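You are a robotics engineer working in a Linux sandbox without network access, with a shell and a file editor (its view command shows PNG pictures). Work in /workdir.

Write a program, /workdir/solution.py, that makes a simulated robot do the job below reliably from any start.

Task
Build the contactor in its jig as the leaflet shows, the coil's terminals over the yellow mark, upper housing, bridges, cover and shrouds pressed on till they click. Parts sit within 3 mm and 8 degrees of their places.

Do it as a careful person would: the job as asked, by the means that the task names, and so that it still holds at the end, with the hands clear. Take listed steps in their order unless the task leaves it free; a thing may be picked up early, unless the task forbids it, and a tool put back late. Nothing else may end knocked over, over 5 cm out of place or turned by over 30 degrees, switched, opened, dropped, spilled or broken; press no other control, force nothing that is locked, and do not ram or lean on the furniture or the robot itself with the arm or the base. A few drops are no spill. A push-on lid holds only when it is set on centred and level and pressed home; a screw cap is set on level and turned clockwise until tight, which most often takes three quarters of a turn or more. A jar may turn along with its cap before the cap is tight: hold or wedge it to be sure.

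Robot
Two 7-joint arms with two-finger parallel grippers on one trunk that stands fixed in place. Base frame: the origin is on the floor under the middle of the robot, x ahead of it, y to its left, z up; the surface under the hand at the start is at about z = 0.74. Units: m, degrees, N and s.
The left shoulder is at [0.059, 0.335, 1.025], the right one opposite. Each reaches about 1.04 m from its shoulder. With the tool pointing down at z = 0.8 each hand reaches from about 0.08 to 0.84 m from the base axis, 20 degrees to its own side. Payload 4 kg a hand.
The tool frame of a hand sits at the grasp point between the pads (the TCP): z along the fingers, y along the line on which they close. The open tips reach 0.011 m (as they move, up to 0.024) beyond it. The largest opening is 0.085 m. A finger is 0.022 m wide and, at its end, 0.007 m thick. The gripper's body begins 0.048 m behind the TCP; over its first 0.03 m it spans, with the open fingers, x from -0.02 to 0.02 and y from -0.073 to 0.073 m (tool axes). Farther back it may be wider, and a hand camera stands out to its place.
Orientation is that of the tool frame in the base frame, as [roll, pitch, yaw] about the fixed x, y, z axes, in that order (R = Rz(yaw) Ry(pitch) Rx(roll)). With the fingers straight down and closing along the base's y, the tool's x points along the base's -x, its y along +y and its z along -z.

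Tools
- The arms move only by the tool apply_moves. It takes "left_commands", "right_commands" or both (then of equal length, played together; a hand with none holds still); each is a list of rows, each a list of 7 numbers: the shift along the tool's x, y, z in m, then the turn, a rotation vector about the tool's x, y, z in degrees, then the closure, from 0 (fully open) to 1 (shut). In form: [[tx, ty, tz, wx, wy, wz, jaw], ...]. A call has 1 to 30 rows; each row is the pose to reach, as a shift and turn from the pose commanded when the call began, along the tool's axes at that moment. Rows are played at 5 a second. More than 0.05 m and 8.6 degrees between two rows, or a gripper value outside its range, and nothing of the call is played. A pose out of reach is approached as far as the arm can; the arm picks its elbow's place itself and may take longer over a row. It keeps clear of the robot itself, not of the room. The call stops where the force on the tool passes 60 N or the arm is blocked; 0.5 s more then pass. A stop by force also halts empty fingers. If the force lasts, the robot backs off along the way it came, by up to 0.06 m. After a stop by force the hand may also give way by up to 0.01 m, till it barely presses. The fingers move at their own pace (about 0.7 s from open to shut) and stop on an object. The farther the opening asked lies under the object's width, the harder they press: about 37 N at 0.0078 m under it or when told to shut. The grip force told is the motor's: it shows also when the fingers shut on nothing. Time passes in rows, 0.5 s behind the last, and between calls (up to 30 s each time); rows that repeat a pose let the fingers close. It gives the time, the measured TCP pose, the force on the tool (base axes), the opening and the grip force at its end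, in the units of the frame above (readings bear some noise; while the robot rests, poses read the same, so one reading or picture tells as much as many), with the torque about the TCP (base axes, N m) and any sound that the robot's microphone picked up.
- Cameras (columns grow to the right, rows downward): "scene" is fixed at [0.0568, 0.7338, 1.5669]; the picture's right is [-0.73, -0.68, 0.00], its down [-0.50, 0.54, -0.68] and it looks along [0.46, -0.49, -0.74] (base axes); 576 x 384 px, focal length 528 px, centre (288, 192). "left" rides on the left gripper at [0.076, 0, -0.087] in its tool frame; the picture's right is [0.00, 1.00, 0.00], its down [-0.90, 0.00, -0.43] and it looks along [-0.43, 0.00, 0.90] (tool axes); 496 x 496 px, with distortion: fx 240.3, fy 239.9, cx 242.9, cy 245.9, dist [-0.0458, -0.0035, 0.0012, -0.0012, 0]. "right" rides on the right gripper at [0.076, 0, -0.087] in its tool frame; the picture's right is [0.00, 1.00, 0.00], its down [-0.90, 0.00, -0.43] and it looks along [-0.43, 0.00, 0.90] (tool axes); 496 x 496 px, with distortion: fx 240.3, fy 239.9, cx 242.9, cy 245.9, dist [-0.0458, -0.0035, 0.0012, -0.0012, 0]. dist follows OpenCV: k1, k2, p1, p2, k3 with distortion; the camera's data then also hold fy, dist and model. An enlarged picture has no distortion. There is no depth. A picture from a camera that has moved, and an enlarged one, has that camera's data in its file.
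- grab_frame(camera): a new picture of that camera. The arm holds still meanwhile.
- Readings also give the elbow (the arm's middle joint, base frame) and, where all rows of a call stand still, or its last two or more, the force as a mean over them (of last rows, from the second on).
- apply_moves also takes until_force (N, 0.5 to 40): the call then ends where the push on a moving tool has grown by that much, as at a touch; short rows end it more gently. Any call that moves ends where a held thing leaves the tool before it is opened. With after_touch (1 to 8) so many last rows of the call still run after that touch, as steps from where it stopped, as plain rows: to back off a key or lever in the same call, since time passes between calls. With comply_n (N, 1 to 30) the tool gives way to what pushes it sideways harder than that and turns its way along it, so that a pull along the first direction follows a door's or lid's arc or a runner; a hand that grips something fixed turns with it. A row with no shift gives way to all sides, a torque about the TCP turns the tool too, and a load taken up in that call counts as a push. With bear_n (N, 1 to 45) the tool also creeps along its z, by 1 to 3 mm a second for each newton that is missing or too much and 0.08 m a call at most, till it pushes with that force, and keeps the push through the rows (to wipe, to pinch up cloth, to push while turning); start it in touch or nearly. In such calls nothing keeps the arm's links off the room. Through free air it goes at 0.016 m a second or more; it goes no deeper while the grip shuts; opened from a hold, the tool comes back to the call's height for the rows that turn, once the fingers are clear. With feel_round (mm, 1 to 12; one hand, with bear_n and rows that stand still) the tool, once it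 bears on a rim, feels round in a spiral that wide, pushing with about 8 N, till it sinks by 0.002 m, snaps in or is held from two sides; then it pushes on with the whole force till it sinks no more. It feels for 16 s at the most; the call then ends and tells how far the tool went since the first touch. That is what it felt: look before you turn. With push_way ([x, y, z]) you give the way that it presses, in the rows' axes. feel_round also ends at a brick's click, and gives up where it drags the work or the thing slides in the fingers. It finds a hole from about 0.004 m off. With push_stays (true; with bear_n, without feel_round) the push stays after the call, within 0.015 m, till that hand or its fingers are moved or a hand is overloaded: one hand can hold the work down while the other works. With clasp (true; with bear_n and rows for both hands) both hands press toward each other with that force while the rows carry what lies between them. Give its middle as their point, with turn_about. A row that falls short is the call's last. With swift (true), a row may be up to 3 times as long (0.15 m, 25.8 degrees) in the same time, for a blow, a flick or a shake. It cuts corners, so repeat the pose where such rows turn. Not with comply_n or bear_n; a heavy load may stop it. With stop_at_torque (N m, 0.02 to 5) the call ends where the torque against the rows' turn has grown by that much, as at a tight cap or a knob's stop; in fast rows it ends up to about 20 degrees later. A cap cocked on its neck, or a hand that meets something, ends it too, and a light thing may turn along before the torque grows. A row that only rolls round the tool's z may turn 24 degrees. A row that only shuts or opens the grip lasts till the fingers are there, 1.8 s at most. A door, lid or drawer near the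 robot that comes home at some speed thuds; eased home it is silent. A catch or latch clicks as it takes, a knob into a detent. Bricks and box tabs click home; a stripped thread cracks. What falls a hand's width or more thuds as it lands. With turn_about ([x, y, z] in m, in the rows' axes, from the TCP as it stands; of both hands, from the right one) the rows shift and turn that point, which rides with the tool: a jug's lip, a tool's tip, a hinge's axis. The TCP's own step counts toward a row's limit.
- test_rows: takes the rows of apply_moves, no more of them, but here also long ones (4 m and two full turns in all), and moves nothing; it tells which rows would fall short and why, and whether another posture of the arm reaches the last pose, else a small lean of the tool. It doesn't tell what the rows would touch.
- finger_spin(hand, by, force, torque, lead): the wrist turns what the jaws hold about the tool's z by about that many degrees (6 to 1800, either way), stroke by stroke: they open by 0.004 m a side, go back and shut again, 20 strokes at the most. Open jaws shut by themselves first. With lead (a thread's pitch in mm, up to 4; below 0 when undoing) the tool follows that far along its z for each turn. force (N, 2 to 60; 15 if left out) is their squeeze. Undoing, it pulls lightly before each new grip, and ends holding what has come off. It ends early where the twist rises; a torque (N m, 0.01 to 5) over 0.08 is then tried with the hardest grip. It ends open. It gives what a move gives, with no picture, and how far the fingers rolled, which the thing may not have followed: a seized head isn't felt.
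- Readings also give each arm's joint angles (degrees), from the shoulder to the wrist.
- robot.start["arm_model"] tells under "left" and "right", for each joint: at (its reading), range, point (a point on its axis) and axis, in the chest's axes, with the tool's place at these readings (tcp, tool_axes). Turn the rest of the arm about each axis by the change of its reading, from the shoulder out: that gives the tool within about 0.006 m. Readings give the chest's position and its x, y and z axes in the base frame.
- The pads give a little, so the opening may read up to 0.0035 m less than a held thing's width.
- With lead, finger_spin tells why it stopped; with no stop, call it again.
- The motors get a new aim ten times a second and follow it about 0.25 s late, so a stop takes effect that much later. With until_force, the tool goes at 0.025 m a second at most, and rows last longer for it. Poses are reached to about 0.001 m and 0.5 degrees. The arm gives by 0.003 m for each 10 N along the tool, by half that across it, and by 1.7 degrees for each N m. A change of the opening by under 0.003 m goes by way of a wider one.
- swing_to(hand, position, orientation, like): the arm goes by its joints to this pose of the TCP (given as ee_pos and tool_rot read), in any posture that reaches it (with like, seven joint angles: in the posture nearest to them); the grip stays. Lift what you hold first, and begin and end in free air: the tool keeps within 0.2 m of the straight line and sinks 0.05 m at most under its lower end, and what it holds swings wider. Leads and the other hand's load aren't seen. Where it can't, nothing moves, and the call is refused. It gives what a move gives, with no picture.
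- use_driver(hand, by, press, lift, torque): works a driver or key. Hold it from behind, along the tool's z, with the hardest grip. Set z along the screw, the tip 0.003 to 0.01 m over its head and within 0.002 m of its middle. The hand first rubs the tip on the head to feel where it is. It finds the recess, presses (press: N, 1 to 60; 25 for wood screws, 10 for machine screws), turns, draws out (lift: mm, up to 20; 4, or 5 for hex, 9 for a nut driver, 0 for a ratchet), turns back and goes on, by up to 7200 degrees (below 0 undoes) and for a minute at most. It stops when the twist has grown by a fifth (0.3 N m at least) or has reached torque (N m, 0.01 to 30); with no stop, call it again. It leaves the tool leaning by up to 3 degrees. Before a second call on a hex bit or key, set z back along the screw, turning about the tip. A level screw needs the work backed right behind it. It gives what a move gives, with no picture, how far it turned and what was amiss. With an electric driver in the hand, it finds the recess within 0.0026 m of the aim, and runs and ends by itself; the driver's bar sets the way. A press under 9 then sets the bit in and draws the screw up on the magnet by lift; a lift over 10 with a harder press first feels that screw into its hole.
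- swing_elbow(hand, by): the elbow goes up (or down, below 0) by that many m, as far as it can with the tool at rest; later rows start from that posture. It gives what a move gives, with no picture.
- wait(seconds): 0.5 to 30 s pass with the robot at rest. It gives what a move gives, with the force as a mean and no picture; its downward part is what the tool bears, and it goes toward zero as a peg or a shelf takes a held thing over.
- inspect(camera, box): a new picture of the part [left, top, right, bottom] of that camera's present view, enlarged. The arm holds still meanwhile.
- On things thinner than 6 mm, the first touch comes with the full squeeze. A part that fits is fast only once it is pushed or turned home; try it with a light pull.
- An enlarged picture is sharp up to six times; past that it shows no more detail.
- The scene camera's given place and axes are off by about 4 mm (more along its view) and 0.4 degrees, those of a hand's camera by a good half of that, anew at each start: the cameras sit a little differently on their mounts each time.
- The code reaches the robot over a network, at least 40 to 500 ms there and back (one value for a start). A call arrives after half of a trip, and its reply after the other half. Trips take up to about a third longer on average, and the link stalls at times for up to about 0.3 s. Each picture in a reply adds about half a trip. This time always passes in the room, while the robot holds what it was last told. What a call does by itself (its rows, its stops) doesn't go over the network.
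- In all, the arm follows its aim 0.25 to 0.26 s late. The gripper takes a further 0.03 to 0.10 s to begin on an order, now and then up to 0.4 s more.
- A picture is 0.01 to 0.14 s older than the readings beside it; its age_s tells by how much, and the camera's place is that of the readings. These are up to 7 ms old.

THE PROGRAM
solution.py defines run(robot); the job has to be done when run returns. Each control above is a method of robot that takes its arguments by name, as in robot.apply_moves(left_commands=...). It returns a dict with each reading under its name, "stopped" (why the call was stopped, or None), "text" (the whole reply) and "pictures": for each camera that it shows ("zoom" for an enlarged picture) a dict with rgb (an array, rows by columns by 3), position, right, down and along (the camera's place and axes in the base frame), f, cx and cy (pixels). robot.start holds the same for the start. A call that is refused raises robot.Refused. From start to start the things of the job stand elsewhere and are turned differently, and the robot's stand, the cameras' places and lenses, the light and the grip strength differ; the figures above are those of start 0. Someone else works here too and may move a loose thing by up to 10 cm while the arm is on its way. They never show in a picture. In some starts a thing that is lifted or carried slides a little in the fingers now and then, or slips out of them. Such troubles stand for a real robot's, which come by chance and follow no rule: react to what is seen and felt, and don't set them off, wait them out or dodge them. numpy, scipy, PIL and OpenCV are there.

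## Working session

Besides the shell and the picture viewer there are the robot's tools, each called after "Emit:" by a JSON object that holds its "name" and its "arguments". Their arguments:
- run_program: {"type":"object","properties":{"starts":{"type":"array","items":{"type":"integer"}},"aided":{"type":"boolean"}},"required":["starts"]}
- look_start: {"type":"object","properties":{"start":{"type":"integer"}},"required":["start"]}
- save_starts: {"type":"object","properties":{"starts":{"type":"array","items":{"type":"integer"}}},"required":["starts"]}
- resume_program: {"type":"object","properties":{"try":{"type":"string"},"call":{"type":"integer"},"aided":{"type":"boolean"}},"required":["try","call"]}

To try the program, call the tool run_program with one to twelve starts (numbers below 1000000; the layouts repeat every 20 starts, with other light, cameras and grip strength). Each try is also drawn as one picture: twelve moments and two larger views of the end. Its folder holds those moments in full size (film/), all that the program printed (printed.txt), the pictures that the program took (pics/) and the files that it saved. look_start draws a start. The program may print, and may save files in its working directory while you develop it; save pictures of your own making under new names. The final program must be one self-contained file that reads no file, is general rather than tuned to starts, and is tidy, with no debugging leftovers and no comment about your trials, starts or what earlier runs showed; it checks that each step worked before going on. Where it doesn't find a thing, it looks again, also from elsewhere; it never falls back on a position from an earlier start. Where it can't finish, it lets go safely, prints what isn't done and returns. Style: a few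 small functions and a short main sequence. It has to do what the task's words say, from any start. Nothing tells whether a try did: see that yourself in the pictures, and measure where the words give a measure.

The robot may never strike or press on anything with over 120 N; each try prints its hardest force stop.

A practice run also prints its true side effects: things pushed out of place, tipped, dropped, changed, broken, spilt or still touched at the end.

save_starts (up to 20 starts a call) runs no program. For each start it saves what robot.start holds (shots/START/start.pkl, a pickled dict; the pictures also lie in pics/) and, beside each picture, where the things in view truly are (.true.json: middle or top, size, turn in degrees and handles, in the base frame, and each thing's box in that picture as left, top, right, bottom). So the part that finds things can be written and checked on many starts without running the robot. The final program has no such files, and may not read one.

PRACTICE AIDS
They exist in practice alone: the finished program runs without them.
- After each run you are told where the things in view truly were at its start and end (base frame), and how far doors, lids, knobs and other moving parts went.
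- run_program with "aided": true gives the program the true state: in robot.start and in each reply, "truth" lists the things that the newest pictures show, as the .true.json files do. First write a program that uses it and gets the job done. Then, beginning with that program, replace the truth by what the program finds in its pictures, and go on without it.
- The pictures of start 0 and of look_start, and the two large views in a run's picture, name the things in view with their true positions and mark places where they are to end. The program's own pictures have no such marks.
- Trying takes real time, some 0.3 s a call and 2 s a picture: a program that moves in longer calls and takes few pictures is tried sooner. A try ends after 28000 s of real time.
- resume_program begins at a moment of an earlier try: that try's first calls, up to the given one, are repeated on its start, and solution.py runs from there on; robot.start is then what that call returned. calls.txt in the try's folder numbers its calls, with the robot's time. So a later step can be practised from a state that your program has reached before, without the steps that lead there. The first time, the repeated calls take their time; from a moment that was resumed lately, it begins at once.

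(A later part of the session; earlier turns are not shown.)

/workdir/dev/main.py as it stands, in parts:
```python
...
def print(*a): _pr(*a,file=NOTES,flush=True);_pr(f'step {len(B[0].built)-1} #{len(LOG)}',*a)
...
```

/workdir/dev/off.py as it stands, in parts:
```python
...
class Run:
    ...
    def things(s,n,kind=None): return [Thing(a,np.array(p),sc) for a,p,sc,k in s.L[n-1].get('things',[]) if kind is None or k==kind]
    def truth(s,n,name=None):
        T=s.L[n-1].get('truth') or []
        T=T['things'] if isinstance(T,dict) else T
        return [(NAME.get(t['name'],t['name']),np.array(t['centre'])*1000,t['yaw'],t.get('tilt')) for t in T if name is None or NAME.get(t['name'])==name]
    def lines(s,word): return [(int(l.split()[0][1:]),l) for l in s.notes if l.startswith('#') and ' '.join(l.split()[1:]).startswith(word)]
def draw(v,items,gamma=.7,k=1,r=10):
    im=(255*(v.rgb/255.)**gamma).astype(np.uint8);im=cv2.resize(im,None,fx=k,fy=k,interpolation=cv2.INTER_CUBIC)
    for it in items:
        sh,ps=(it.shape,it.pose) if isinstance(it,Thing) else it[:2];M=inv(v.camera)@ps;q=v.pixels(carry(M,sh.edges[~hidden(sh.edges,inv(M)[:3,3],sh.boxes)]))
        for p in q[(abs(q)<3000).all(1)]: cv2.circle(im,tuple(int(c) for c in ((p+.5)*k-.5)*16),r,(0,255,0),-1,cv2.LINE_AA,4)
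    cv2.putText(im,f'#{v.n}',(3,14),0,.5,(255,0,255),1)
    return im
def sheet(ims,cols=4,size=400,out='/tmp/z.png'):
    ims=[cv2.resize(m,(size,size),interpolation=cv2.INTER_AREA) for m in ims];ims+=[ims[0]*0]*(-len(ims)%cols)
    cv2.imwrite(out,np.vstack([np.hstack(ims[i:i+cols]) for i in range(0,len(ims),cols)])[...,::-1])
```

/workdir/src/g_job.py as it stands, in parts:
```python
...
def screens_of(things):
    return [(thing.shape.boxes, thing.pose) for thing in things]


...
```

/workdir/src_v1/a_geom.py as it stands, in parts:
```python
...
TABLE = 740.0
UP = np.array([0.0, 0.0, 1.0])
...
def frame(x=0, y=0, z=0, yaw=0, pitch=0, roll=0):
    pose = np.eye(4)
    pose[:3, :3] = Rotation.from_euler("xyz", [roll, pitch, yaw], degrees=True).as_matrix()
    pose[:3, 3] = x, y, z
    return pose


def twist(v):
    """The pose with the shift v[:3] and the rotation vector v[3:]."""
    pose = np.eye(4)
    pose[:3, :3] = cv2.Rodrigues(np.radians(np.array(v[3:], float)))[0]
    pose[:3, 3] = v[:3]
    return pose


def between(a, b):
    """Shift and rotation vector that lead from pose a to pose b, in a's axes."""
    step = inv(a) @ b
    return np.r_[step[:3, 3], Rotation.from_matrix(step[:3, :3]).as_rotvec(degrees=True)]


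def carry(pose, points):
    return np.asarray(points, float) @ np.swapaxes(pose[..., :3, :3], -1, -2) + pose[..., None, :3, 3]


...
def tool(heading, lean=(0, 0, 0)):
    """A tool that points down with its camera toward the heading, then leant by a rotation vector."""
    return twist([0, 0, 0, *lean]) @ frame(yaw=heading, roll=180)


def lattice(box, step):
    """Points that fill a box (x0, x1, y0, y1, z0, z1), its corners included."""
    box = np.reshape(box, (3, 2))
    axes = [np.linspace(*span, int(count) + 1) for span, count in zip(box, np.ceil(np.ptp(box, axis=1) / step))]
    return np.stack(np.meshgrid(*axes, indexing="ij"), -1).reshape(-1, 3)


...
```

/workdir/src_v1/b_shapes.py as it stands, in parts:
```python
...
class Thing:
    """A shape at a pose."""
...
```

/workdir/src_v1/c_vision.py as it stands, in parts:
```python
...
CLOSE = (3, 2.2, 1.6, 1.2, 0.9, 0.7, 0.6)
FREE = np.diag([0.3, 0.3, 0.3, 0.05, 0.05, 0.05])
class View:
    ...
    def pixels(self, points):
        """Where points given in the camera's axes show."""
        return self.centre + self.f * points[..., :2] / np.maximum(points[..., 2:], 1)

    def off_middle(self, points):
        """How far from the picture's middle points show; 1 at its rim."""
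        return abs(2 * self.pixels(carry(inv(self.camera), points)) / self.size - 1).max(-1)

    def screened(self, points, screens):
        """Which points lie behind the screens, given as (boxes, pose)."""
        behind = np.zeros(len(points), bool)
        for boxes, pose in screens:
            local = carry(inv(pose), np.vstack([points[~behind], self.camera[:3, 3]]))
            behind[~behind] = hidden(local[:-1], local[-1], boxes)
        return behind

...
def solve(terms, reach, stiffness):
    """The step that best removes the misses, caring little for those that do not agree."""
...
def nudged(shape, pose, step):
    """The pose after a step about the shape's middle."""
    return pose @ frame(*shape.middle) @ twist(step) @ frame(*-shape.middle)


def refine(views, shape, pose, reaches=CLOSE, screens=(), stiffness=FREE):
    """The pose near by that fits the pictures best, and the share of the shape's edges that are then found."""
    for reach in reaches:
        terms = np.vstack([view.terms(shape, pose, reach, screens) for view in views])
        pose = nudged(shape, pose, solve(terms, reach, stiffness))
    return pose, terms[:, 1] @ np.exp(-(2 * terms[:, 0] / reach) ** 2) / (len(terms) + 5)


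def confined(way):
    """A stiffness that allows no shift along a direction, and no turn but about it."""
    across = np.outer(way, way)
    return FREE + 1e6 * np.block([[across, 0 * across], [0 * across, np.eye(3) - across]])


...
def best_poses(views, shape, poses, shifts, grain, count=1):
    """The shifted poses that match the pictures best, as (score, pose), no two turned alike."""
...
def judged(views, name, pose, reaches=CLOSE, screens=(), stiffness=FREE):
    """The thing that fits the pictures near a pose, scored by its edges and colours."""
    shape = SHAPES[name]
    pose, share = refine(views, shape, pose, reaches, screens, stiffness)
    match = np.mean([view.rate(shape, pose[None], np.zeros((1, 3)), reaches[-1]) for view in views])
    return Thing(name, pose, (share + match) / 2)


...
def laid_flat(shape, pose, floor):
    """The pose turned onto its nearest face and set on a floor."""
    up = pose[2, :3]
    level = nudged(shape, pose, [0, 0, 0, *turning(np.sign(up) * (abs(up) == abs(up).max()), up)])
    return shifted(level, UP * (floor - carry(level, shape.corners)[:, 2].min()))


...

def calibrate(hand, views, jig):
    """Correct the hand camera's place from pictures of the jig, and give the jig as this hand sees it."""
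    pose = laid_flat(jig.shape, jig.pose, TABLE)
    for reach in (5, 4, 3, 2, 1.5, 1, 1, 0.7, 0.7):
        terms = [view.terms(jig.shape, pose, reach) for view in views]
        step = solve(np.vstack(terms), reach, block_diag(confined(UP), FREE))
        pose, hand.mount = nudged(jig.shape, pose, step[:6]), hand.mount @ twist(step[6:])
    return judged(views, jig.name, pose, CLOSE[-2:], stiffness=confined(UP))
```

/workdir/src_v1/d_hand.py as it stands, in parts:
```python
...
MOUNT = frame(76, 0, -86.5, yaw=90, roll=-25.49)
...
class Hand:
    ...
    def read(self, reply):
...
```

View /tmp/z.png

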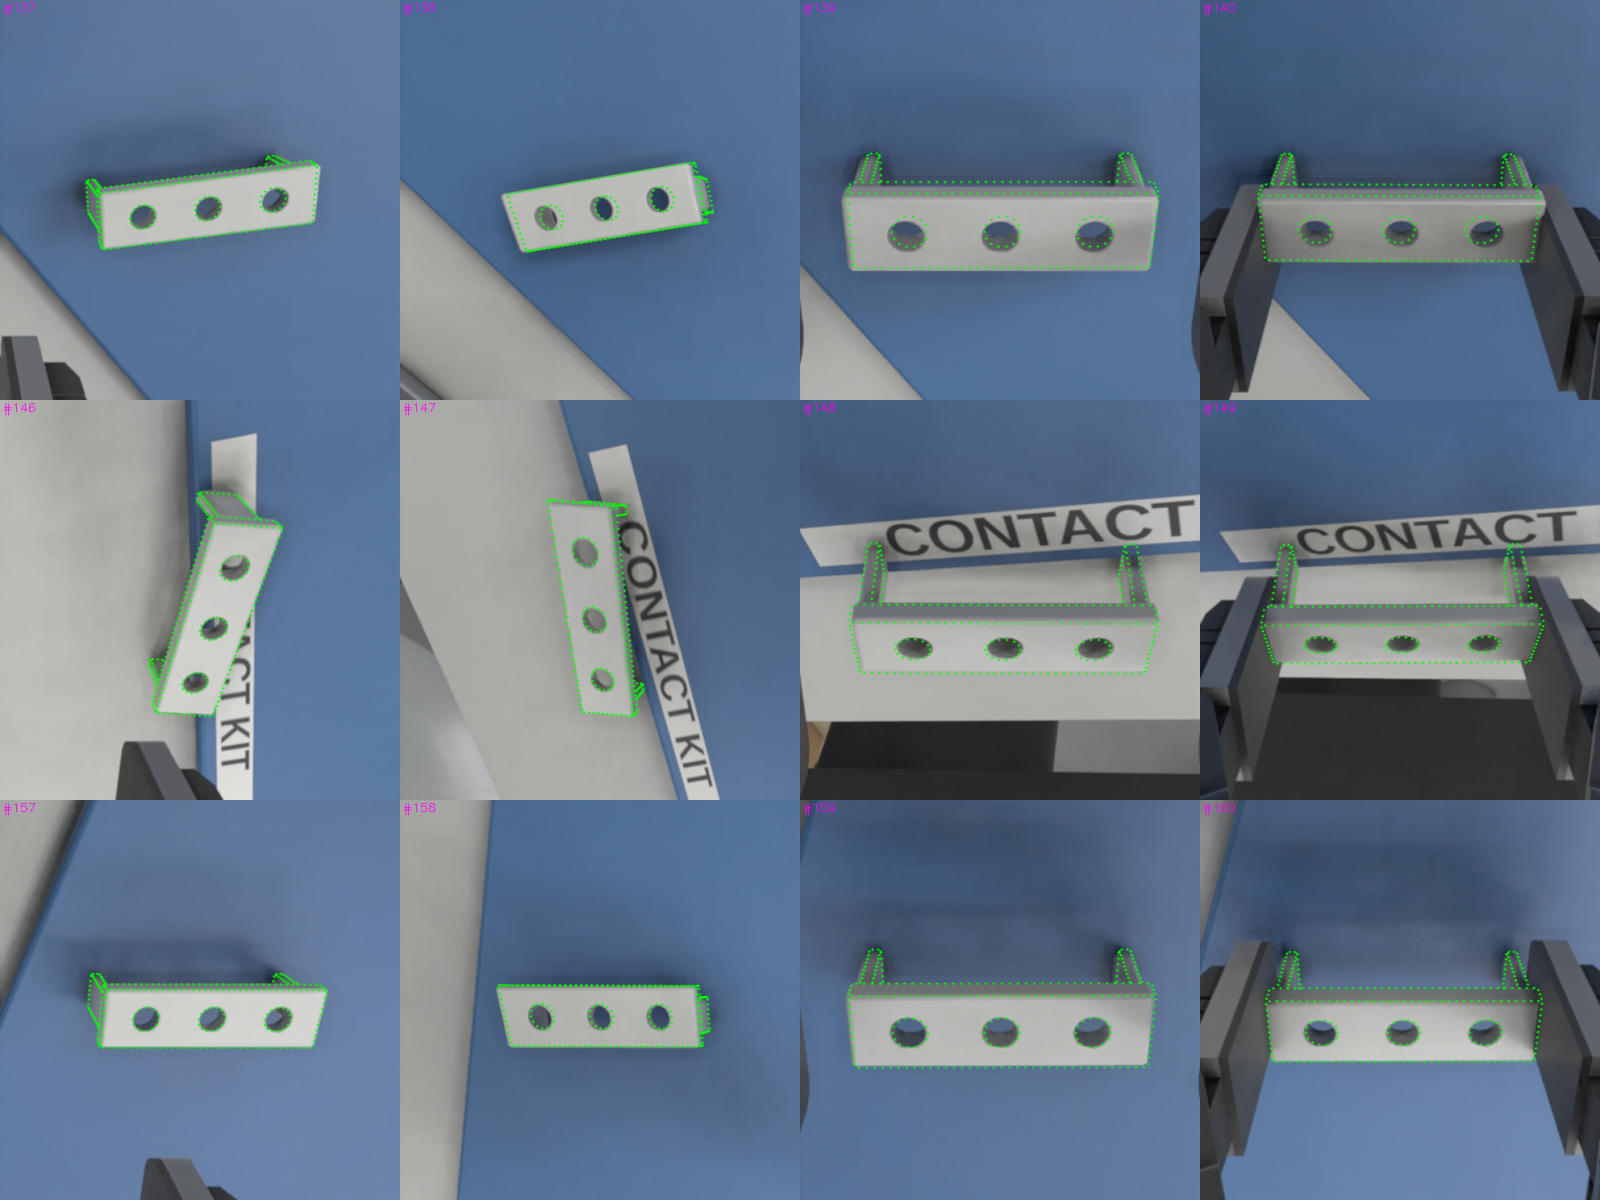

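```bash
cd /workdir; f(){ awk -v a=$2 -v b=$3 '/^#/{n=substr($1,2)+0} n>=a&&n<=b' runs/$1/notes.txt | grep -v "None stopped in row.*force on the tool changed" | cut -c1-150; }; f 014_start0 32 44; f 014_start0 102 106; echo; f 014_start3 30 42; echo; f 014_start4 60 68;  f 014_start4 77 148; f 014_start4 157 162
```

```text
#32 close <core 0.61 (689.7 265.7 758.5) yaw 169.3 tilt 1.7> <core 0.43 (689.2 265.6 762.7) yaw -10.4 tilt 0.0>
#32 plan True (left 2.19 13.40 [[0. 0. 8.]] 0.00 0.00)
#33 last look 0.53 0.82
#33 picked 14.10 13.40 [ 0.8 -0.1 -0.3] [ 0.5  0.2 -0.5  0.1 -0.2  0.1]
#34 ! 156.30 None stopped in row 9 (left hand): the held thing left the tool; the commanded pose is now the 
Trying again: the left hand did not get there (stopped in row 9 (left hand): the held thing left the tool; the commanded pose is now the measured one)
#34 lost <core 0.00 (634.0 186.8 836.0) yaw -53.9 tilt 0.4> 0.00
#37 close <core 0.61 (674.8 226.5 772.7) yaw -156.0 tilt 101.7> <core 0.52 (676.7 237.4 746.3) yaw 163.7 tilt 91.8>
#37 plan False (left 37.34 51.60 [[ 0.   1.9 15.8]] 60.00 20.00)
#38 last look 0.54 0.71
#38 picked 52.00 51.60 [-0.7 -0.1  2.2] [ 0.4  0.5 -0.1 -0.2 -0.   0.2]
#39 set down [ 0.4  0.7 -0.2  0.1 -0.  -0.1] [-0.2  0.6  0. ]
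#41 close <core 1.00 (642.9 384.0 764.1) yaw -0.1 tilt 20.1> <core 0.43 (643.4 390.1 762.8) yaw -178.4 tilt 0.0>
#41 plan True (left 2.19 13.40 [[0. 0. 8.]] 0.00 0.00)
#42 last look 0.48 0.43
#42 picked 14.10 13.40 [0.7 0.7 0.5] [ 0.3  0.2 -0.9  0.1  0.1 -0. ]
#44 in hand 14.10 0.00 0.56 0.56
#44 down (0 0) [-0.7 -0.3  0.4 -0.1  0.  -0.2] [ 0.6 -0.5  0.4] False
#102 placed 0.60 [ 0.3  0.4 -0.4 -1.8 -0.2  0.2]
#102 == 9 contact 550.40
#102 host housing 0.50 [ 0.  -0.1 -0.   0.  -0.   0.3]
#104 close <contact 0.62 (513.2 -318.6 759.4) yaw -60.9 tilt 81.8> <contact 0.49 (516.2 -324.4 747.2) yaw -37.2 tilt 0.0>
#104 plan False None
Trying again: there is no room to grasp the contact
#106 close <contact 0.49 (516.2 -324.4 747.2) yaw -37.2 tilt 0.0> <contact 0.48 (516.6 -324.1 747.2) yaw -36.2 tilt 0.0>
#106 plan False None
Trying again: there is no room to grasp the contact

#30 (<base 0.62 (590.0 -74.6 769.7) yaw -90.1 tilt 0.0>) ([ 0.5  1.2  4.4  0.1 -0.1  0.1] [ 0.9  2.9 -0.5  0.2  0.  -0.2]) ((armature 0.57) (bobbin 0.
#30 == 0 core 129.60
#32 close <core 0.60 (446.0 -125.1 769.2) yaw 28.6 tilt 17.5> <core 0.38 (438.0 -127.4 758.0) yaw -149.4 tilt 6.1>
#32 plan True (right 12.52 13.40 [[ 0.  0. 22.]] 0.00 0.00)
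#33 last look 0.00 0.22
Trying again: the core is no longer where it was
#35 close <core 0.38 (438.0 -127.4 758.0) yaw -149.4 tilt 6.1> <core 0.00 (426.6 -138.4 762.8) yaw 70.8 tilt 0.0>
#38 close <core 0.71 (460.7 -37.2 773.4) yaw -125.7 tilt 99.6> <core 0.40 (454.0 -35.0 754.4) yaw -177.8 tilt 167.7>
#38 plan False (right 104.25 51.60 [[ 0.  -0.3 14.9]] 112.50 90.00)
#39 last look 0.19 1.06
Trying again: the core is no longer where it was
#41 close <core 0.40 (454.0 -35.0 754.4) yaw -177.8 tilt 167.7> <core 0.55 (450.3 -34.1 752.0) yaw 2.6 tilt 173.9>
#41 plan False (right 106.86 51.60 [[ 0.  -1.9 13.7]] 120.00 90.00)
#42 last look 0.26 0.37
Trying again: the core is no longer where it was

#60 close <housing 0.53 (674.8 254.4 766.6) yaw -97.2 tilt 8.5> <housing 0.56 (673.1 253.7 768.6) yaw 83.6 tilt 0.0>
#60 plan True (left 1.31 56.00 [[ 0.   0.  12.2]] 0.00 0.00)
#61 last look 0.50 0.40
#61 picked 55.90 56.00 [ 0.4 -0.5 -0.4] [-0.1  0.6 -0.3 -0.1  0.  -0.2]
#63 in hand 55.90 -2.00 0.22 -0.05
Trying again: the housing has slid in the fingers
#63 set down [ 0.2  0.6 16.1  0.  -0.2  0.2] [0.1 0.7 0.2]
#65 close <housing 1.00 (584.6 291.0 784.7) yaw 80.2 tilt 0.2> <housing 0.61 (584.4 290.7 768.6) yaw -99.8 tilt 0.0>
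#65 plan True (left 1.31 56.00 [[ 0.   0.  12.2]] 0.00 0.00)
#66 last look 0.50 0.15
#66 picked 56.00 56.00 [-0.1  0.3  1.8] [ 0.   0.8 -1.4 -0.2  0.1  0.2]
#68 in hand 56.00 -0.20 0.35 0.35
#68 ! 400.50 snap stopped in row 18 (left hand): the force on the tool changed by as much as was asked; the 
#68 down (0 0) [ 0.6 -0.7  0.6  0.3 -0.1 -0.1] [-1.4  1.6 -2.2] True
#77 placed 0.51 [ 0.6  1.4 -1.1  0.7  0.2  0.5]
#77 == 6 contact 460.40
#77 host housing 0.34 [-0.1 -0.2 -0.  -0.   0.   0.3]
#79 close <contact 0.66 (698.3 128.4 752.1) yaw -166.7 tilt 2.1> <contact 0.55 (698.2 128.5 747.2) yaw -168.3 tilt 0.0>
#79 plan True (left 13.45 11.80 [[-3.   0.   9.3]] 0.00 0.00)
#80 last look 0.49 0.14
#80 picked 12.90 11.80 [-0.4  0.3  0.7] [ 0.3  0.5  0.4 -0.3  0.1  0.2]
#82 in hand 12.90 0.00 0.72 0.72
#82 down (0 0) [ 0.9  0.5  2.2  0.1 -0.3  0.1] [ 0.7  0.2 -0.4] False
#83 in hand 12.90 0.00 0.69 0.69
#83 down (0 1) [ 0.3  1.4  3.8  0.3  0.2 -0.2] [-0.3  0.3  0.8] False
#84 in hand 12.90 0.00 0.65 0.65
#84 down (0 -1) [-0.6 -1.6  4.1  0.3 -0.2 -0.2] [1.2 0.2 0.7] False
#85 in hand 12.90 0.00 0.70 0.70
#85 down (1 0) [-1.4 -0.6 -0.4  0.2  0.2  0.1] [0.2 0.9 0.6] False
#87 placed 0.57 [-0.6 -0.3 -0.7 -1.4 -0.7 -1.3]
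#87 == 7 contact 530.50
#87 host housing 0.48 [ 0.  -0.4 -0.  -0.   0.   0. ]
#89 close <contact 0.65 (742.4 -116.1 750.6) yaw -88.1 tilt 170.5> <contact 0.51 (739.1 -118.3 743.5) yaw -86.7 tilt 4.4>
#89 plan True (right 15.13 11.80 [[-3.   0.   9.3]] 0.00 0.00)
#90 last look 0.16 1.34
Trying again: the contact is no longer where it was
#92 close <contact 0.51 (739.1 -118.3 743.5) yaw -86.7 tilt 4.4> <contact 0.55 (739.8 -117.8 744.3) yaw -84.4 tilt 3.0>
#92 plan False (right 15.96 13.60 [[ 0.  -0.3  8.2]] 15.00 0.00)
#93 last look 0.51 1.62
#93 picked 14.00 13.60 [-0.1  0.  -0.2] [-0.3  0.3 -0.1  0.3  0.1  0.1]
#94 set down [ 0.6  0.4 -2.8 -0.1  0.3 -0.3] [ 0.5 -0.4  0.5]
#96 close <contact 1.00 (560.3 -105.6 752.3) yaw 19.7 tilt 0.3> <contact 0.52 (557.7 -105.0 752.3) yaw 19.6 tilt 1.7>
#96 plan True (right 12.65 11.80 [[-3.   0.   9.3]] 0.00 0.00)
#97 last look 0.57 2.27
Trying again: the contact is no longer where it was
#99 close <contact 0.52 (557.7 -105.0 752.3) yaw 19.6 tilt 1.7> <contact 0.53 (559.9 -102.0 752.2) yaw 20.9 tilt 3.1>
#99 plan True (right 13.57 11.80 [[-3.   0.   9.3]] 0.00 0.00)
#100 last look 0.60 0.96
#100 picked 12.90 11.80 [ 1.1 -0.1  0.8] [-0.3  0.2  0.1  0.4  0.3  0.1]
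#102 in hand 12.90 0.00 0.57 0.57
#102 down (0 0) [-0.7 -0.9  0.5  0.   0.1  0.1] [0.  0.5 0.7] False
#104 placed 0.56 [-0.7  2.  -0.6  4.1  4.9 -2.3]
#104 == 8 contact 637.20
#104 host housing 0.35 [-0.6 -0.3 -0.  -0.  -0.  -0.4]
#106 close <contact 0.68 (621.3 -254.5 753.5) yaw -90.5 tilt 173.1> <contact 0.52 (617.1 -258.2 752.1) yaw -87.1 tilt 0.7>
#106 plan True (right 19.56 11.80 [[-2.6  0.  10.4]] 7.50 0.00)
#107 last look 0.50 0.48
#107 picked 12.50 11.80 [ 0.2  0.8 -0.2] [-0.4 -0.  -0.1 -0.2 -0.  -0.2]
#109 in hand 12.50 0.00 0.66 0.66
#109 down (0 0) [-0.2  0.3 -3.6 -0.   0.  -0.1] [0.1 0.4 0.8] False
#111 placed 0.59 [-0.4 -2.  -3.  -3.8 -2.3  1.4]
Trying again: the contact does not sit in its place
#113 close <contact 1.00 (606.5 102.2 833.6) yaw -90.0 tilt 0.0> <contact 0.57 (607.1 101.7 832.8) yaw -90.3 tilt 0.4>
#113 plan True (left 14.42 11.80 [[-3.   0.  10.4]] 0.00 0.00)
#114 last look 0.50 0.70
#114 picked 13.30 11.80 [-0.4 -0.1  0.8] [ 0.5  0.  -0.2 -0.2 -0.1  0.1]
#116 in hand 13.30 0.00 0.85 0.85
#116 down (0 0) [ 0.3 -0.2 -0.4 -0.4  0.   0.1] [-0.3  0.   0.6] False
#118 placed 0.59 [-0.4 -0.4  0.2 -2.   1.1  1.1]
#118 == 9 contact 727.50
#118 host housing 0.53 [ 0.5  0.5 -0.   0.  -0.   0.4]
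#120 close <contact 0.69 (444.3 -241.9 761.5) yaw -132.8 tilt 75.4> <contact 0.56 (445.5 -251.4 751.4) yaw -90.3 tilt 2.8>
#120 plan True (right 36.64 13.60 [[ 0.  -3.8 12.7]] 30.00 0.00)
#121 last look 0.31 0.28
#121 picked 14.00 13.60 [ 0.7 -0.4  0. ] [-0.6  0.2 -0.3 -0.3  0.4 -0.1]
#123 in hand 14.00 0.00 0.54 0.54
#123 down (0 0) [-0.3 -0.3  2.7 -0.1  0.1 -0.2] [ 0.  -0.2  0. ] False
#124 in hand 14.00 -0.20 0.55 0.55
#124 down (0 1) [ 1.7 -0.8  2.6 -0.1 -0.2 -0.2] [-0.5 -0.2  0.7] False
#125 in hand 14.00 -0.20 0.46 0.46
#125 down (0 -1) [-1.2  0.3  2.3 -0.1 -0.1 -0. ] [-0.4 -0.5  0.2] False
#126 in hand 14.00 -0.20 0.62 0.62
#126 down (1 0) [ 0.5  0.9  1.6  0.3 -0.2 -0.1] [-0.9 -0.2  0.1] False
#128 placed 0.41 [ 0.3  0.5 -1.1  3.8  2.7  3.1]
#128 == 10 contact 814.50
#128 host housing 0.35 [-0.2 -0.3  0.  -0.  -0.  -0.5]
#130 close <contact 0.65 (574.3 -348.0 751.5) yaw -157.5 tilt 7.3> <contact 0.56 (570.5 -351.6 743.1) yaw -155.7 tilt 2.1>
#130 plan True (right 35.55 13.60 [[ 0.   3.8 12.7]] 30.00 0.00)
#131 last look 0.37 0.77
#131 picked 14.00 13.60 [ 0.2  0.8 -0.2] [-0.1 -0.2 -0.3 -0.2  0.1 -0.1]
#133 in hand 14.00 0.00 0.64 0.64
#133 down (0 0) [-0.5 -0.8 -2.5 -0.1 -0.2 -0.1] [-1.5  0.2  1. ] False
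#135 placed 0.57 [-0.3 -1.2 -3.1 -2.3 -3.4  1.2]
Trying again: the contact does not sit in its place
#137 close <contact 1.00 (589.8 101.9 833.6) yaw -90.0 tilt 0.0> <contact 0.59 (590.2 102.0 832.6) yaw -89.6 tilt 1.1>
#137 plan True (left 54.45 13.60 [[ 0.   3.7 12.2]] 37.50 0.00)
#138 last look 0.42 0.65
#138 picked 14.00 13.60 [-0.2 -0.8  0.9] [-0.1  0.4 -0.7  0.3  0.  -0.3]
#140 in hand 14.00 0.00 0.28 0.28
#140 down (0 0) [ 0.9 -0.1  2.1  0.1  0.2 -0.2] [-0.6  0.7  1.1] False
#141 in hand 14.00 0.20 0.16 0.16
#141 down (0 1) [-2.2 -0.1  2.5  0.3  0.3 -0.1] [0.  0.4 0.9] False
#142 in hand 14.00 0.20 0.13 0.13
Trying again: the contact has slid in the fingers
#142 set down [ 0.4  0.2  1.8  0.1 -0.3 -0.4] [0.1 0.  0.2]
#144 close <contact 1.00 (585.6 275.7 757.0) yaw -20.4 tilt 0.3> <contact 0.54 (586.1 276.0 755.2) yaw -20.2 tilt 0.0>
#144 plan True (left 40.47 13.60 [[ 0.  -4.1 13. ]] 22.50 0.00)
#145 last look 0.47 0.73
#145 picked 14.20 13.60 [-0.3  0.   1.6] [-0.1 -0.2  0.2 -0.  -0.   0.4]
#147 in hand 14.20 0.00 0.74 0.74
#147 down (0 0) [-0.   0.3  0.5  0.   0.   0.1] [0.3 0.  1.1] False
#158 close <bridge 0.74 (496.1 -218.0 747.9) yaw 143.9 tilt 1.4> <bridge 0.66 (497.1 -222.5 750.9) yaw 144.3 tilt 1.5>
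#158 plan True (right 14.29 12.00 [[0. 3. 7.]] 0.00 0.00)
#159 last look 0.66 3.13
Trying again: the bridge is no longer where it was
#161 close <bridge 0.77 (553.0 -232.8 751.0) yaw 106.8 tilt 1.9> <bridge 0.60 (549.7 -236.2 751.1) yaw 106.9 tilt 0.9>
#161 plan True (right 12.56 12.00 [[0. 3. 7.]] 0.00 0.00)
#162 last look 0.66 1.15
#162 picked 11.80 12.00 [-0.9  0.2  3.4] [ 0.4  0.7 -0.8 -0.2 -0.1 -0.3]
```

```bash
cd /workdir; grep -h "^#.*<base" runs/014_*/notes.txt | cut -c1-420; cat > /tmp/t.py <<'E'
exec(open('/workdir/dev/off.py').read())
R=Run('014_start4')
ims=[]
for n in range(21,31):
    ims.append(draw(R[n],R.things(31,1),r=14))
    print(n,R[n].hand.side)
sheet(ims,5,330)
E
python /tmp/t.py | tr '\n' ' '
```

```text
#30 (<base 0.62 (589.9 124.9 769.6) yaw -89.9 tilt 0.0>) ([-0.7  2.8  1.7  0.1  0.1  0.2] [-0.4  0.9  2.7 -0.   0.1 -0. ]) ((armature 0.50) (bobbin 0.52) (cover 0.63) (housing 0.56) (bridge 0.71) (bridge 0.68) (bridge 0.65) (contact 0.68) (contact 0.63) (contact 0.62) (contact 0.60) (contact 0.59) (contact 0.58) (spring 0.60) (shroud 0.79) (shroud 0.76) (core 0.61))
#30 (<base 0.61 (540.0 75.3 769.7) yaw -90.1 tilt 0.0>) ([ 1.7  2.9 -3.1 -0.1 -0.3  0.1] [-2.2 -0.2 -1.8 -0.3  0.1 -0. ]) ((armature 0.56) (bobbin 0.57) (cover 0.57) (housing 0.51) (bridge 0.73) (bridge 0.72) (bridge 0.71) (contact 0.67) (contact 0.66) (contact 0.62) (contact 0.62) (contact 0.59) (contact 0.47) (spring 0.72) (shroud 0.77) (shroud 0.74) (core 0.57))
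#30 (<base 0.62 (590.0 -74.6 769.7) yaw -90.1 tilt 0.0>) ([ 0.5  1.2  4.4  0.1 -0.1  0.1] [ 0.9  2.9 -0.5  0.2  0.  -0.2]) ((armature 0.57) (bobbin 0.59) (cover 0.63) (housing 0.60) (bridge 0.76) (bridge 0.72) (bridge 0.67) (contact 0.70) (contact 0.69) (contact 0.66) (contact 0.64) (contact 0.61) (contact 0.60) (spring 0.61) (shroud 0.75) (shroud 0.75) (core 0.60))
#30 (<base 0.63 (589.9 75.1 769.7) yaw -89.9 tilt 0.0>) ([ 0.7  1.2  2.2  0.1  0.1 -0.1] [ 3.4 -2.3 -1.2 -0.6 -0.3 -0.3]) ((armature 0.57) (bobbin 0.53) (cover 0.62) (housing 0.53) (bridge 0.77) (bridge 0.74) (bridge 0.72) (contact 0.68) (contact 0.68) (contact 0.66) (contact 0.65) (contact 0.65) (contact 0.69) (spring 0.67) (shroud 0.77) (shroud 0.74) (core 0.60))
21 right 22 right 23 right 24 right 25 right 26 left 27 left 28 left 29 left 30 left 
```

View /tmp/z.png

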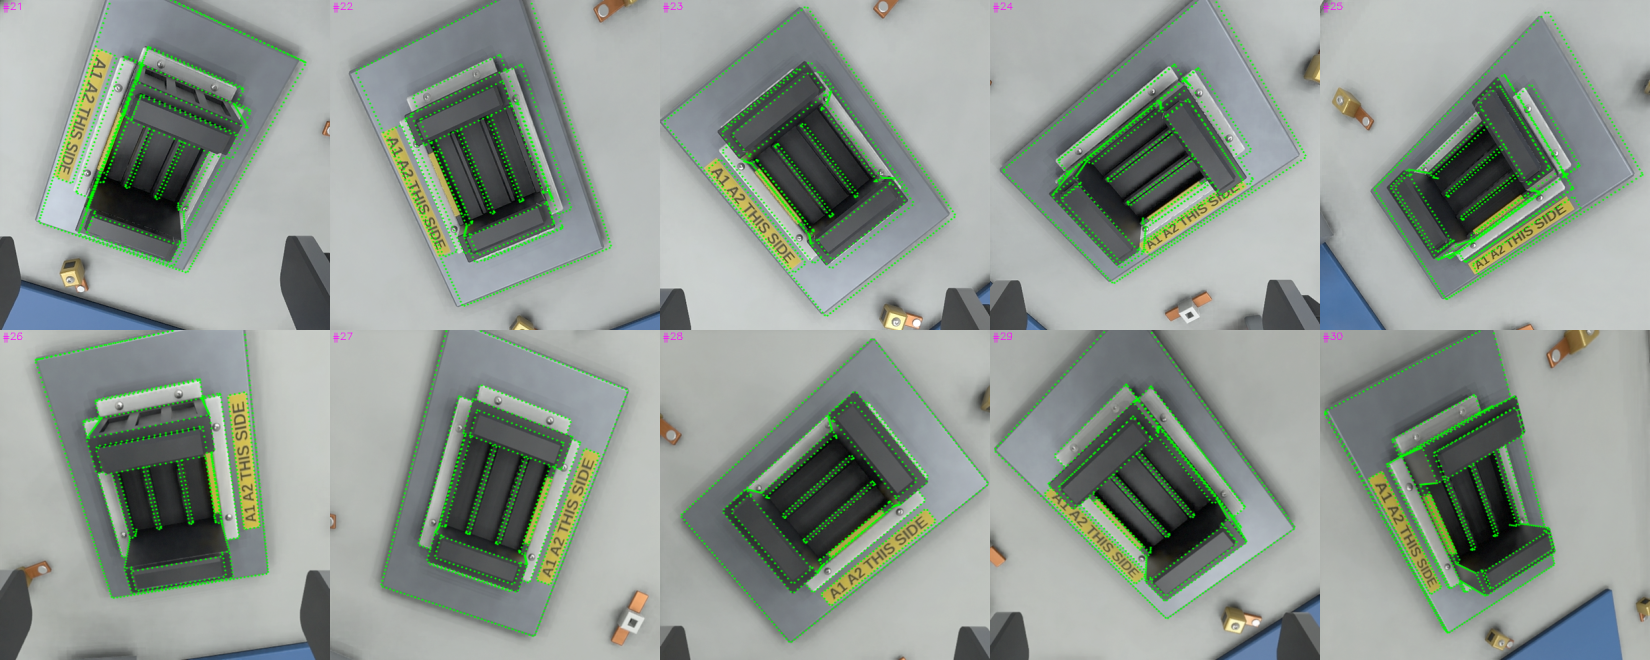

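```bash
cd /workdir; python - <<'E'
p='src/c_vision.py';s=open(p).read()
a=s.index('def calibrate(')
s=s[:a]+'''def loose_terms(view, shape, pose):
    """Terms for a pose that may be 10 mm off, by way of the pose that fits this view alone."""
    (_, own), = best_poses([view], shape, pose[None], lattice((-12, 12, -12, 12, 0, 0), 1), 1.5)
    own = refine([view], shape, own, CLOSE[:5])[0]
    terms = view.terms(shape, own, 1)
    terms[:, 0] += terms[:, 2:8] @ between(pose @ frame(*shape.middle), own @ frame(*shape.middle))
    return terms


def calibrate(hand, views, jig):
    """Correct the hand camera's place from pictures of the jig, and give the jig as this hand sees it."""
    pose = laid_flat(jig.shape, jig.pose, TABLE)
    for reach in (6, 4, 2, 1.5, 1, 1, 0.7, 0.7):
        terms = [loose_terms(view, jig.shape, pose) if reach > 3 else view.terms(jig.shape, pose, reach) for view in views]
        step = solve(np.vstack(terms), reach, block_diag(confined(UP), FREE))
        pose, hand.mount = nudged(jig.shape, pose, step[:6]), hand.mount @ twist(step[6:])
    return judged(views, jig.name, pose, CLOSE[-2:], stiffness=confined(UP))


'''
open(p,'w').write(s)
E
cat > /tmp/t.py <<'E'
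exec(open('/workdir/dev/off.py').read())
rng=np.random.default_rng(0)
for run in sys.argv[1:]:
  R=Run(run);jig0=R.things(21,1)[0]
  for side in ('right','left'):
    V=[R[n] for n in range(1,31) if R.L[n-1]['side']==side and n not in (10,20)]
    h=V[0].hand
    for v in V: v.hand=h
    h.mount=MOUNT
    V=[v for v in V if v.n>20 or v.off_middle([jig0.middle])<.9]
    for k in range(4):
        h.mount=MOUNT@twist(rng.normal(size=6)*[2.5,2.5,2.5,.3,.3,.3]*(k>0));t=time.time()
        j=calibrate(h,V,Thing('base',jig0.pose@frame(*rng.normal(size=4)*[2,2,0,.5]*(k>0))))
        print(run,side,len(V),j,between(MOUNT,h.mount),round(time.time()-t,1))
E
python /tmp/t.py 014_start4 014_start3 014_start0
```

```text
014_start4 right 6 <base 0.62 (589.8 75.5 769.7) yaw -89.9 tilt 0.0> [ 3.93  0.38 -3.75 -0.24  0.22  0.06] 7.6
014_start4 right 6 <base 0.62 (589.8 75.5 769.7) yaw -90.0 tilt 0.0> [ 3.92  0.37 -3.77 -0.25  0.22  0.06] 1.4
014_start4 right 6 <base 0.62 (589.8 75.5 769.7) yaw -90.0 tilt 0.0> [ 3.92  0.38 -3.77 -0.24  0.22  0.06] 1.6
014_start4 right 6 <base 0.62 (589.8 75.5 769.7) yaw -89.9 tilt 0.0> [ 3.92  0.38 -3.76 -0.24  0.22  0.06] 1.5
014_start4 left 6 <base 0.63 (589.9 75.1 769.7) yaw -89.9 tilt 0.0> [ 0.68  1.2   2.19  0.08  0.15 -0.11] 2.7
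014_start4 left 6 <base 0.63 (589.9 75.1 769.7) yaw -89.9 tilt 0.0> [ 0.66  1.2   2.19  0.08  0.16 -0.12] 1.5
014_start4 left 6 <base 0.63 (589.9 75.1 769.7) yaw -89.9 tilt 0.0> [ 0.72  1.2   2.15  0.08  0.14 -0.11] 1.4
014_start4 left 6 <base 0.63 (589.9 75.1 769.7) yaw -89.9 tilt 0.0> [ 0.72  1.19  2.17  0.08  0.14 -0.11] 1.4
014_start3 right 6 <base 0.63 (589.9 -74.7 769.6) yaw -89.7 tilt 0.0> [ 0.92  2.94 -0.56  0.21 -0.   -0.17] 1.9
014_start3 right 6 <base 0.63 (589.9 -74.7 769.6) yaw -89.7 tilt 0.0> [ 0.92  2.93 -0.57  0.21  0.   -0.18] 1.4
014_start3 right 6 <base 0.63 (589.9 -74.7 769.6) yaw -89.7 tilt 0.0> [ 0.93  2.95 -0.58  0.21 -0.   -0.17] 1.4
014_start3 right 6 <base 0.63 (589.9 -74.7 769.6) yaw -89.7 tilt 0.0> [ 0.91  2.94 -0.55  0.21  0.   -0.18] 1.5
014_start3 left 5 <base 0.62 (590.0 -74.6 769.7) yaw -90.1 tilt 0.0> [ 0.48  1.21  4.37  0.05 -0.09  0.12] 1.8
014_start3 left 5 <base 0.62 (590.0 -74.6 769.7) yaw -90.1 tilt 0.0> [ 0.48  1.22  4.37  0.05 -0.09  0.13] 1.2
014_start3 left 5 <base 0.62 (590.0 -74.6 769.7) yaw -90.1 tilt 0.0> [ 0.48  1.22  4.37  0.05 -0.09  0.13] 1.2
014_start3 left 5 <base 0.62 (590.0 -74.6 769.7) yaw -90.1 tilt 0.0> [ 0.51  1.22  4.38  0.05 -0.1   0.13] 1.2
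014_start0 right 5 <base 0.62 (590.0 125.0 769.7) yaw -90.1 tilt 0.0> [-0.4   0.85  2.64 -0.05  0.09 -0.01] 2.1
014_start0 right 5 <base 0.62 (590.1 125.0 769.7) yaw -90.1 tilt 0.0> [-0.41  0.86  2.63 -0.05  0.09 -0.01] 1.6
014_start0 right 5 <base 0.63 (590.1 125.0 769.7) yaw -90.1 tilt 0.0> [-0.4   0.86  2.64 -0.04  0.09 -0.01] 1.5
014_start0 right 5 <base 0.62 (590.1 125.0 769.7) yaw -90.1 tilt 0.0> [-0.43  0.84  2.65 -0.05  0.1  -0.02] 1.5
014_start0 left 7 <base 0.62 (589.9 124.9 769.6) yaw -90.0 tilt 0.0> [-0.71  2.87  1.69  0.14  0.1   0.15] 2.5
014_start0 left 7 <base 0.62 (589.9 124.9 769.6) yaw -90.0 tilt 0.0> [-0.68  2.86  1.67  0.14  0.09  0.16] 1.6
014_start0 left 7 <base 0.62 (589.9 124.9 769.6) yaw -90.0 tilt 0.0> [-0.73  2.89  1.69  0.14  0.1   0.15] 1.6
014_start0 left 7 <base 0.62 (589.9 124.9 769.6) yaw -89.9 tilt 0.0> [-0.71  2.84  1.69  0.13  0.1   0.14] 1.9
```

```bash
cd /workdir; cat > /tmp/t.py <<'E'
exec(open('/workdir/dev/off.py').read())
R=Run('014_start3')
for t in R.things(31): print(t)
ims=[]
for n in range(1,20):
    if n!=10 and (R[n].off_middle([[685,-63,750],[440,-126,750],[449,-32,750]])<1).any(): ims.append(draw(R[n],R.things(31,2),r=10))
ims+=[draw(R[n],[t for t in R.things(m,2) if t.name=='core']) for n,m in((31,33),(32,33),(40,42),(41,42))]
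sheet(ims,4,420)
E
python /tmp/t.py
```

```text
<leaflet 0.46 (923.9 -115.7 842.0) yaw -109.6 tilt 60.5>
<mat 0.44 (561.6 -335.1 744.0) yaw -89.9 tilt 0.0>
<mat 0.39 (562.8 176.0 744.0) yaw -90.2 tilt 0.0>
<base 0.62 (590.0 -74.6 769.7) yaw -90.1 tilt 0.0>
<armature 0.57 (517.0 99.7 777.5) yaw 93.2 tilt 11.3>
<bobbin 0.59 (487.1 265.1 760.2) yaw 95.3 tilt 3.3>
<cover 0.63 (612.3 231.2 758.1) yaw -13.0 tilt 0.8>
<housing 0.60 (631.2 129.5 770.2) yaw -68.1 tilt 13.1>
<bridge 0.76 (530.8 -371.8 748.8) yaw 166.2 tilt 2.8>
<bridge 0.72 (375.0 -340.5 749.8) yaw 11.6 tilt 2.2>
<bridge 0.67 (683.7 -139.8 750.4) yaw 12.8 tilt 19.6>
<contact 0.70 (553.7 -188.1 751.4) yaw 75.5 tilt 168.4>
<contact 0.69 (505.2 -540.5 750.7) yaw 11.0 tilt 0.5>
<contact 0.66 (653.7 -545.5 760.4) yaw 58.7 tilt 85.0>
<contact 0.64 (634.0 -363.5 761.3) yaw 141.9 tilt 98.8>
<contact 0.61 (673.4 -219.1 751.4) yaw 173.7 tilt 145.8>
<contact 0.60 (653.7 -432.7 761.0) yaw -124.3 tilt 106.1>
<spring 0.61 (470.5 18.6 745.6) yaw 32.8 tilt 3.7>
<shroud 0.75 (440.4 -126.1 748.8) yaw 121.0 tilt 5.4>
<shroud 0.75 (617.8 -475.1 749.4) yaw -70.4 tilt 7.4>
<core 0.60 (446.0 -125.1 769.2) yaw 28.6 tilt 17.5>
```

View /tmp/z.png

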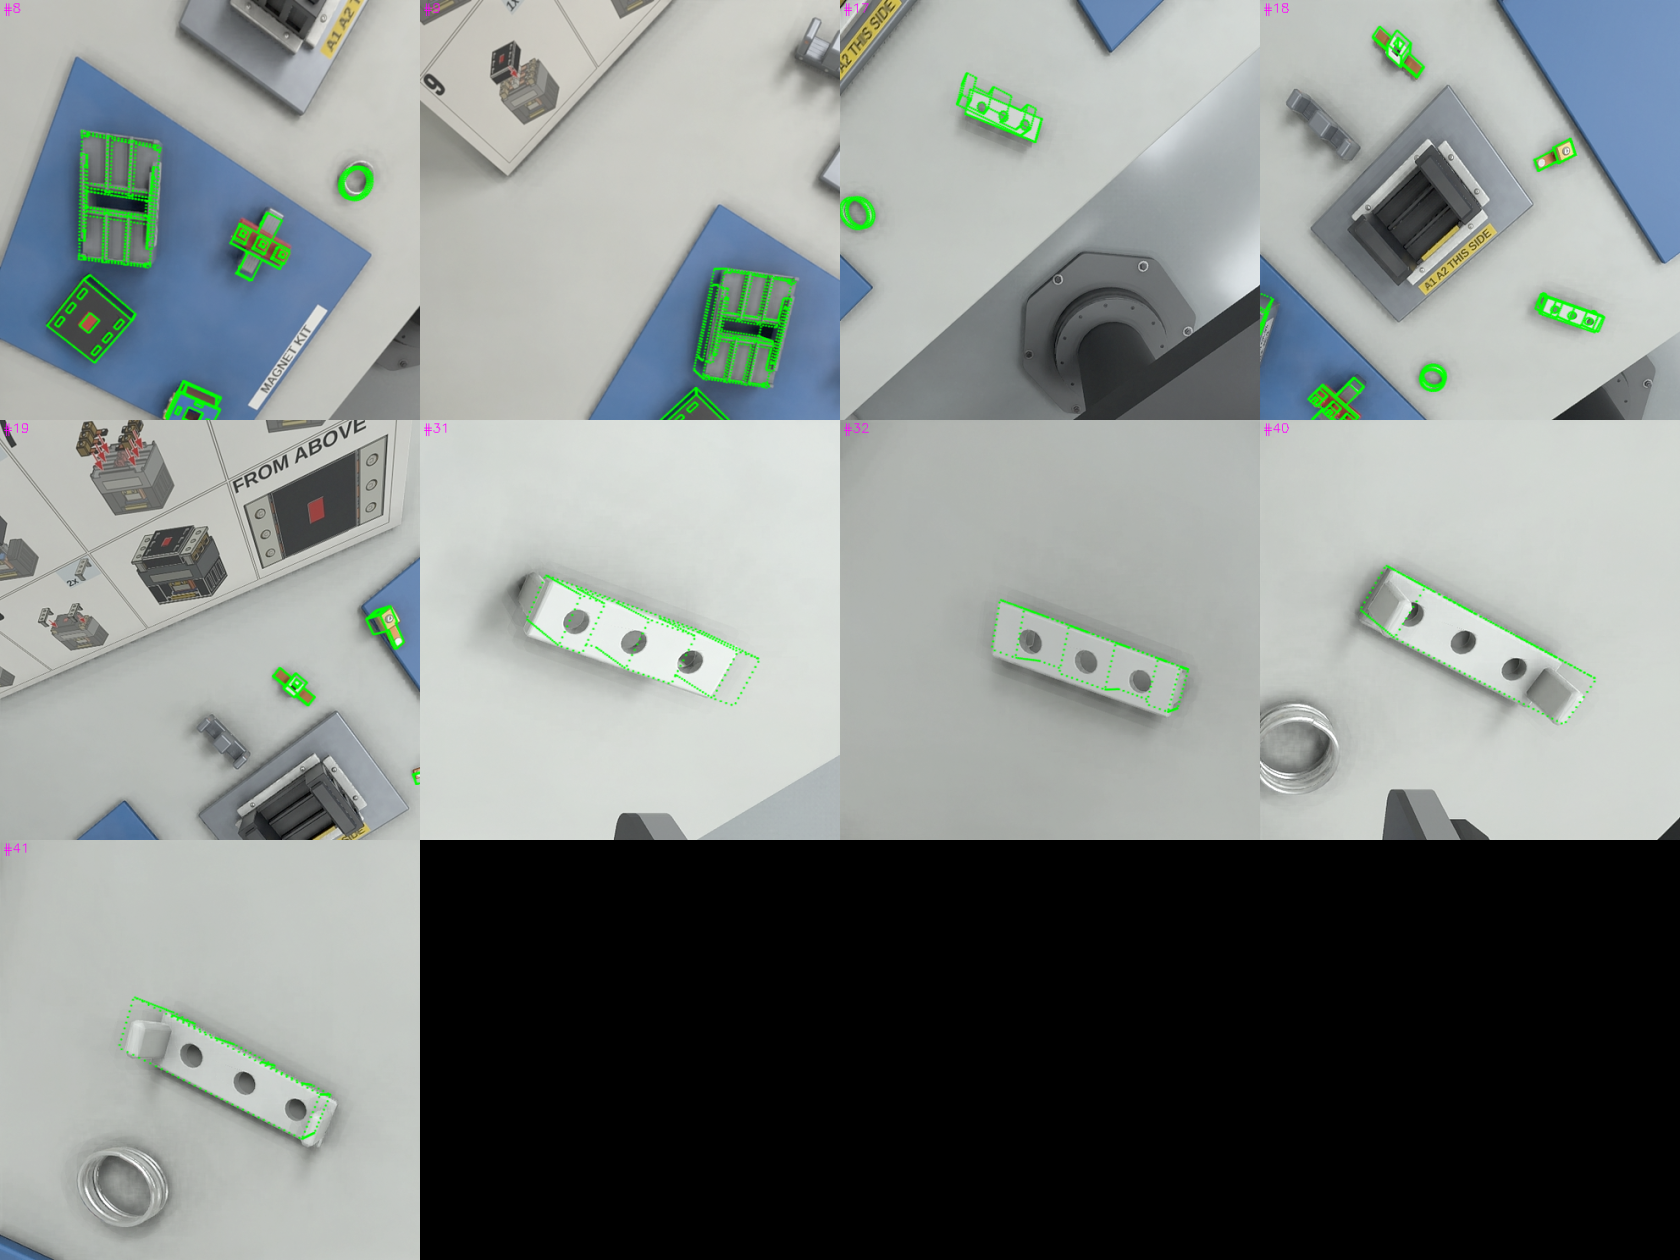

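```bash
cd /workdir; cat > /tmp/t.py <<'E'
exec(open('/workdir/dev/off.py').read())
R=Run('014_start3')
for n in range(30,39): print(n,R.truth(n,'shroud'),R[n].tool[:3,3])
def tones(v,t):
    red,green,blue=np.moveaxis(np.log((cv2.blur(v.rgb,(3,3))+8.)/(v.hand.white+8)),2,0)
    p=carry(t.pose,t.shape.faces);p=p[~v.screened(p,screens_of([t]))]
    q=v.pixels(carry(inv(v.camera),p)).round().astype(int);q=q[(q>=0).all(1)&(q<v.size).all(1)]
    g=green[q[:,1],q[:,0]];s=np.hypot(green-blue,red-green)[q[:,1],q[:,0]]
    return np.percentile(g,[5,25,50,75,95]),np.percentile(s,[50,90])
for run in ('014_start0','014_start2','014_start4'):
    R=Run(run)
    for n,l in R.lines('close <core')+R.lines('close <shroud'):
        name=l.split('<')[1].split()[0];t=min([t for t in R.things(n+1,2) if t.name==name],key=lambda t:R[n].off_middle([t.middle]))
        for m in (n-1,n): print(run,m,name,*tones(R[m],t))
R=Run('014_start3');t=Thing('core',frame(685,-63,740,6))
for m in (18,19): print(m,*tones(R[m],judged([R[m]],'core',t.pose)),judged([R[m]],'core',t.pose))
E
python /tmp/t.py; sed -n 60,70p runs/014_start3/calls.txt | tr '\n' ';'
```

```text
30 [('shroud', array([ 439., -126.,  751.]), -59.0, 0)] [493.  -88.6 883.9]
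31 [('shroud', array([ 439., -126.,  751.]), -59.0, 0)] [478.5 -64.5 855.9]
32 [('shroud', array([ 439., -126.,  751.]), -59.0, 0)] [ 352.4 -127.1  858.8]
33 [('shroud', array([449., -32., 751.]), 92.0, 180)] [ 438.8 -132.9  810.3]
34 [('shroud', array([449., -32., 751.]), 92.0, 180)] [384.4 -86.6 843.2]
35 [('shroud', array([449., -32., 751.]), 92.0, 180)] [ 422.2 -218.7  848.3]
36 [('shroud', array([449., -32., 751.]), 92.0, 180)] [ 399.1 -160.1 1055.6]
37 [('shroud', array([449., -32., 751.]), 92.0, 180)] [407.4   2.6 858.3]
38 [('shroud', array([449., -32., 751.]), 92.0, 180)] [ 445.3 -128.2  861.8]
014_start0 31 core [-1.47 -1.14 -0.88 -0.51 -0.12] [0.07 0.35]
014_start0 32 core [-1.38 -0.99 -0.65 -0.43 -0.33] [0.05 0.11]
014_start0 36 core [-1.14 -0.79 -0.5  -0.3  -0.16] [0.06 0.08]
014_start0 37 core [-1.04 -0.72 -0.67 -0.62 -0.53] [0.03 0.07]
014_start0 40 core [-1.69 -1.29 -1.1  -0.91 -0.37] [0.37 0.5 ]
014_start0 41 core [-1.47 -1.21 -0.88 -0.75 -0.28] [0.27 0.38]
014_start2 31 core [-1.41 -1.09 -0.92 -0.62 -0.11] [0.04 0.09]
014_start2 32 core [-1.38 -1.13 -0.99 -0.67 -0.51] [0.04 0.1 ]
014_start2 137 shroud [-1.   -0.53  0.04  0.05  0.07] [0.01 0.16]
014_start2 138 shroud [-0.97 -0.54 -0.04 -0.01  0.01] [0.01 0.28]
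014_start2 146 shroud [-0.66 -0.39  0.06  0.12  0.14] [0.01 0.04]
014_start2 147 shroud [-0.77 -0.57 -0.12 -0.07 -0.02] [0.01 0.09]
014_start2 157 shroud [-0.92 -0.63  0.12  0.14  0.16] [0.01 0.18]
014_start2 158 shroud [-1.14 -0.75 -0.08 -0.07 -0.04] [0.01 0.38]
014_start4 31 core [-1.52 -1.16 -0.9  -0.66 -0.08] [0.26 0.4 ]
014_start4 32 core [-1.53 -1.23 -1.05 -0.9  -0.4 ] [0.24 0.42]
014_start4 181 shroud [-0.52 -0.23  0.14  0.15  0.15] [0.01 0.02]
014_start4 182 shroud [-0.39 -0.15  0.05  0.08  0.11] [0.   0.01]
014_start4 188 shroud [-0.73 -0.34  0.23  0.27  0.28] [0.01 0.03]
014_start4 189 shroud [-0.64 -0.17  0.04  0.07  0.11] [0.01 0.01]
18 [-1.26 -0.95 -0.79 -0.71 -0.58] [0.04 0.08] <core 0.59 (685.0 -62.8 752.7) yaw 6.8 tilt 3.1>
19 [-1.41 -1.06 -0.87 -0.76 -0.61] [0.06 0.08] <core 0.63 (683.8 -63.2 755.2) yaw 7.1 tilt 3.2>
60 119.1 s apply_moves;61 119.4 s inspect;62 122.0 s apply_moves;63 122.3 s inspect;64 126.7 s apply_moves;65 127.0 s inspect;66 129.6 s apply_moves;67 129.9 s inspect;68 165.2 s apply_moves;69 166.5 s swing_elbow;70 171.0 s apply_moves;
```

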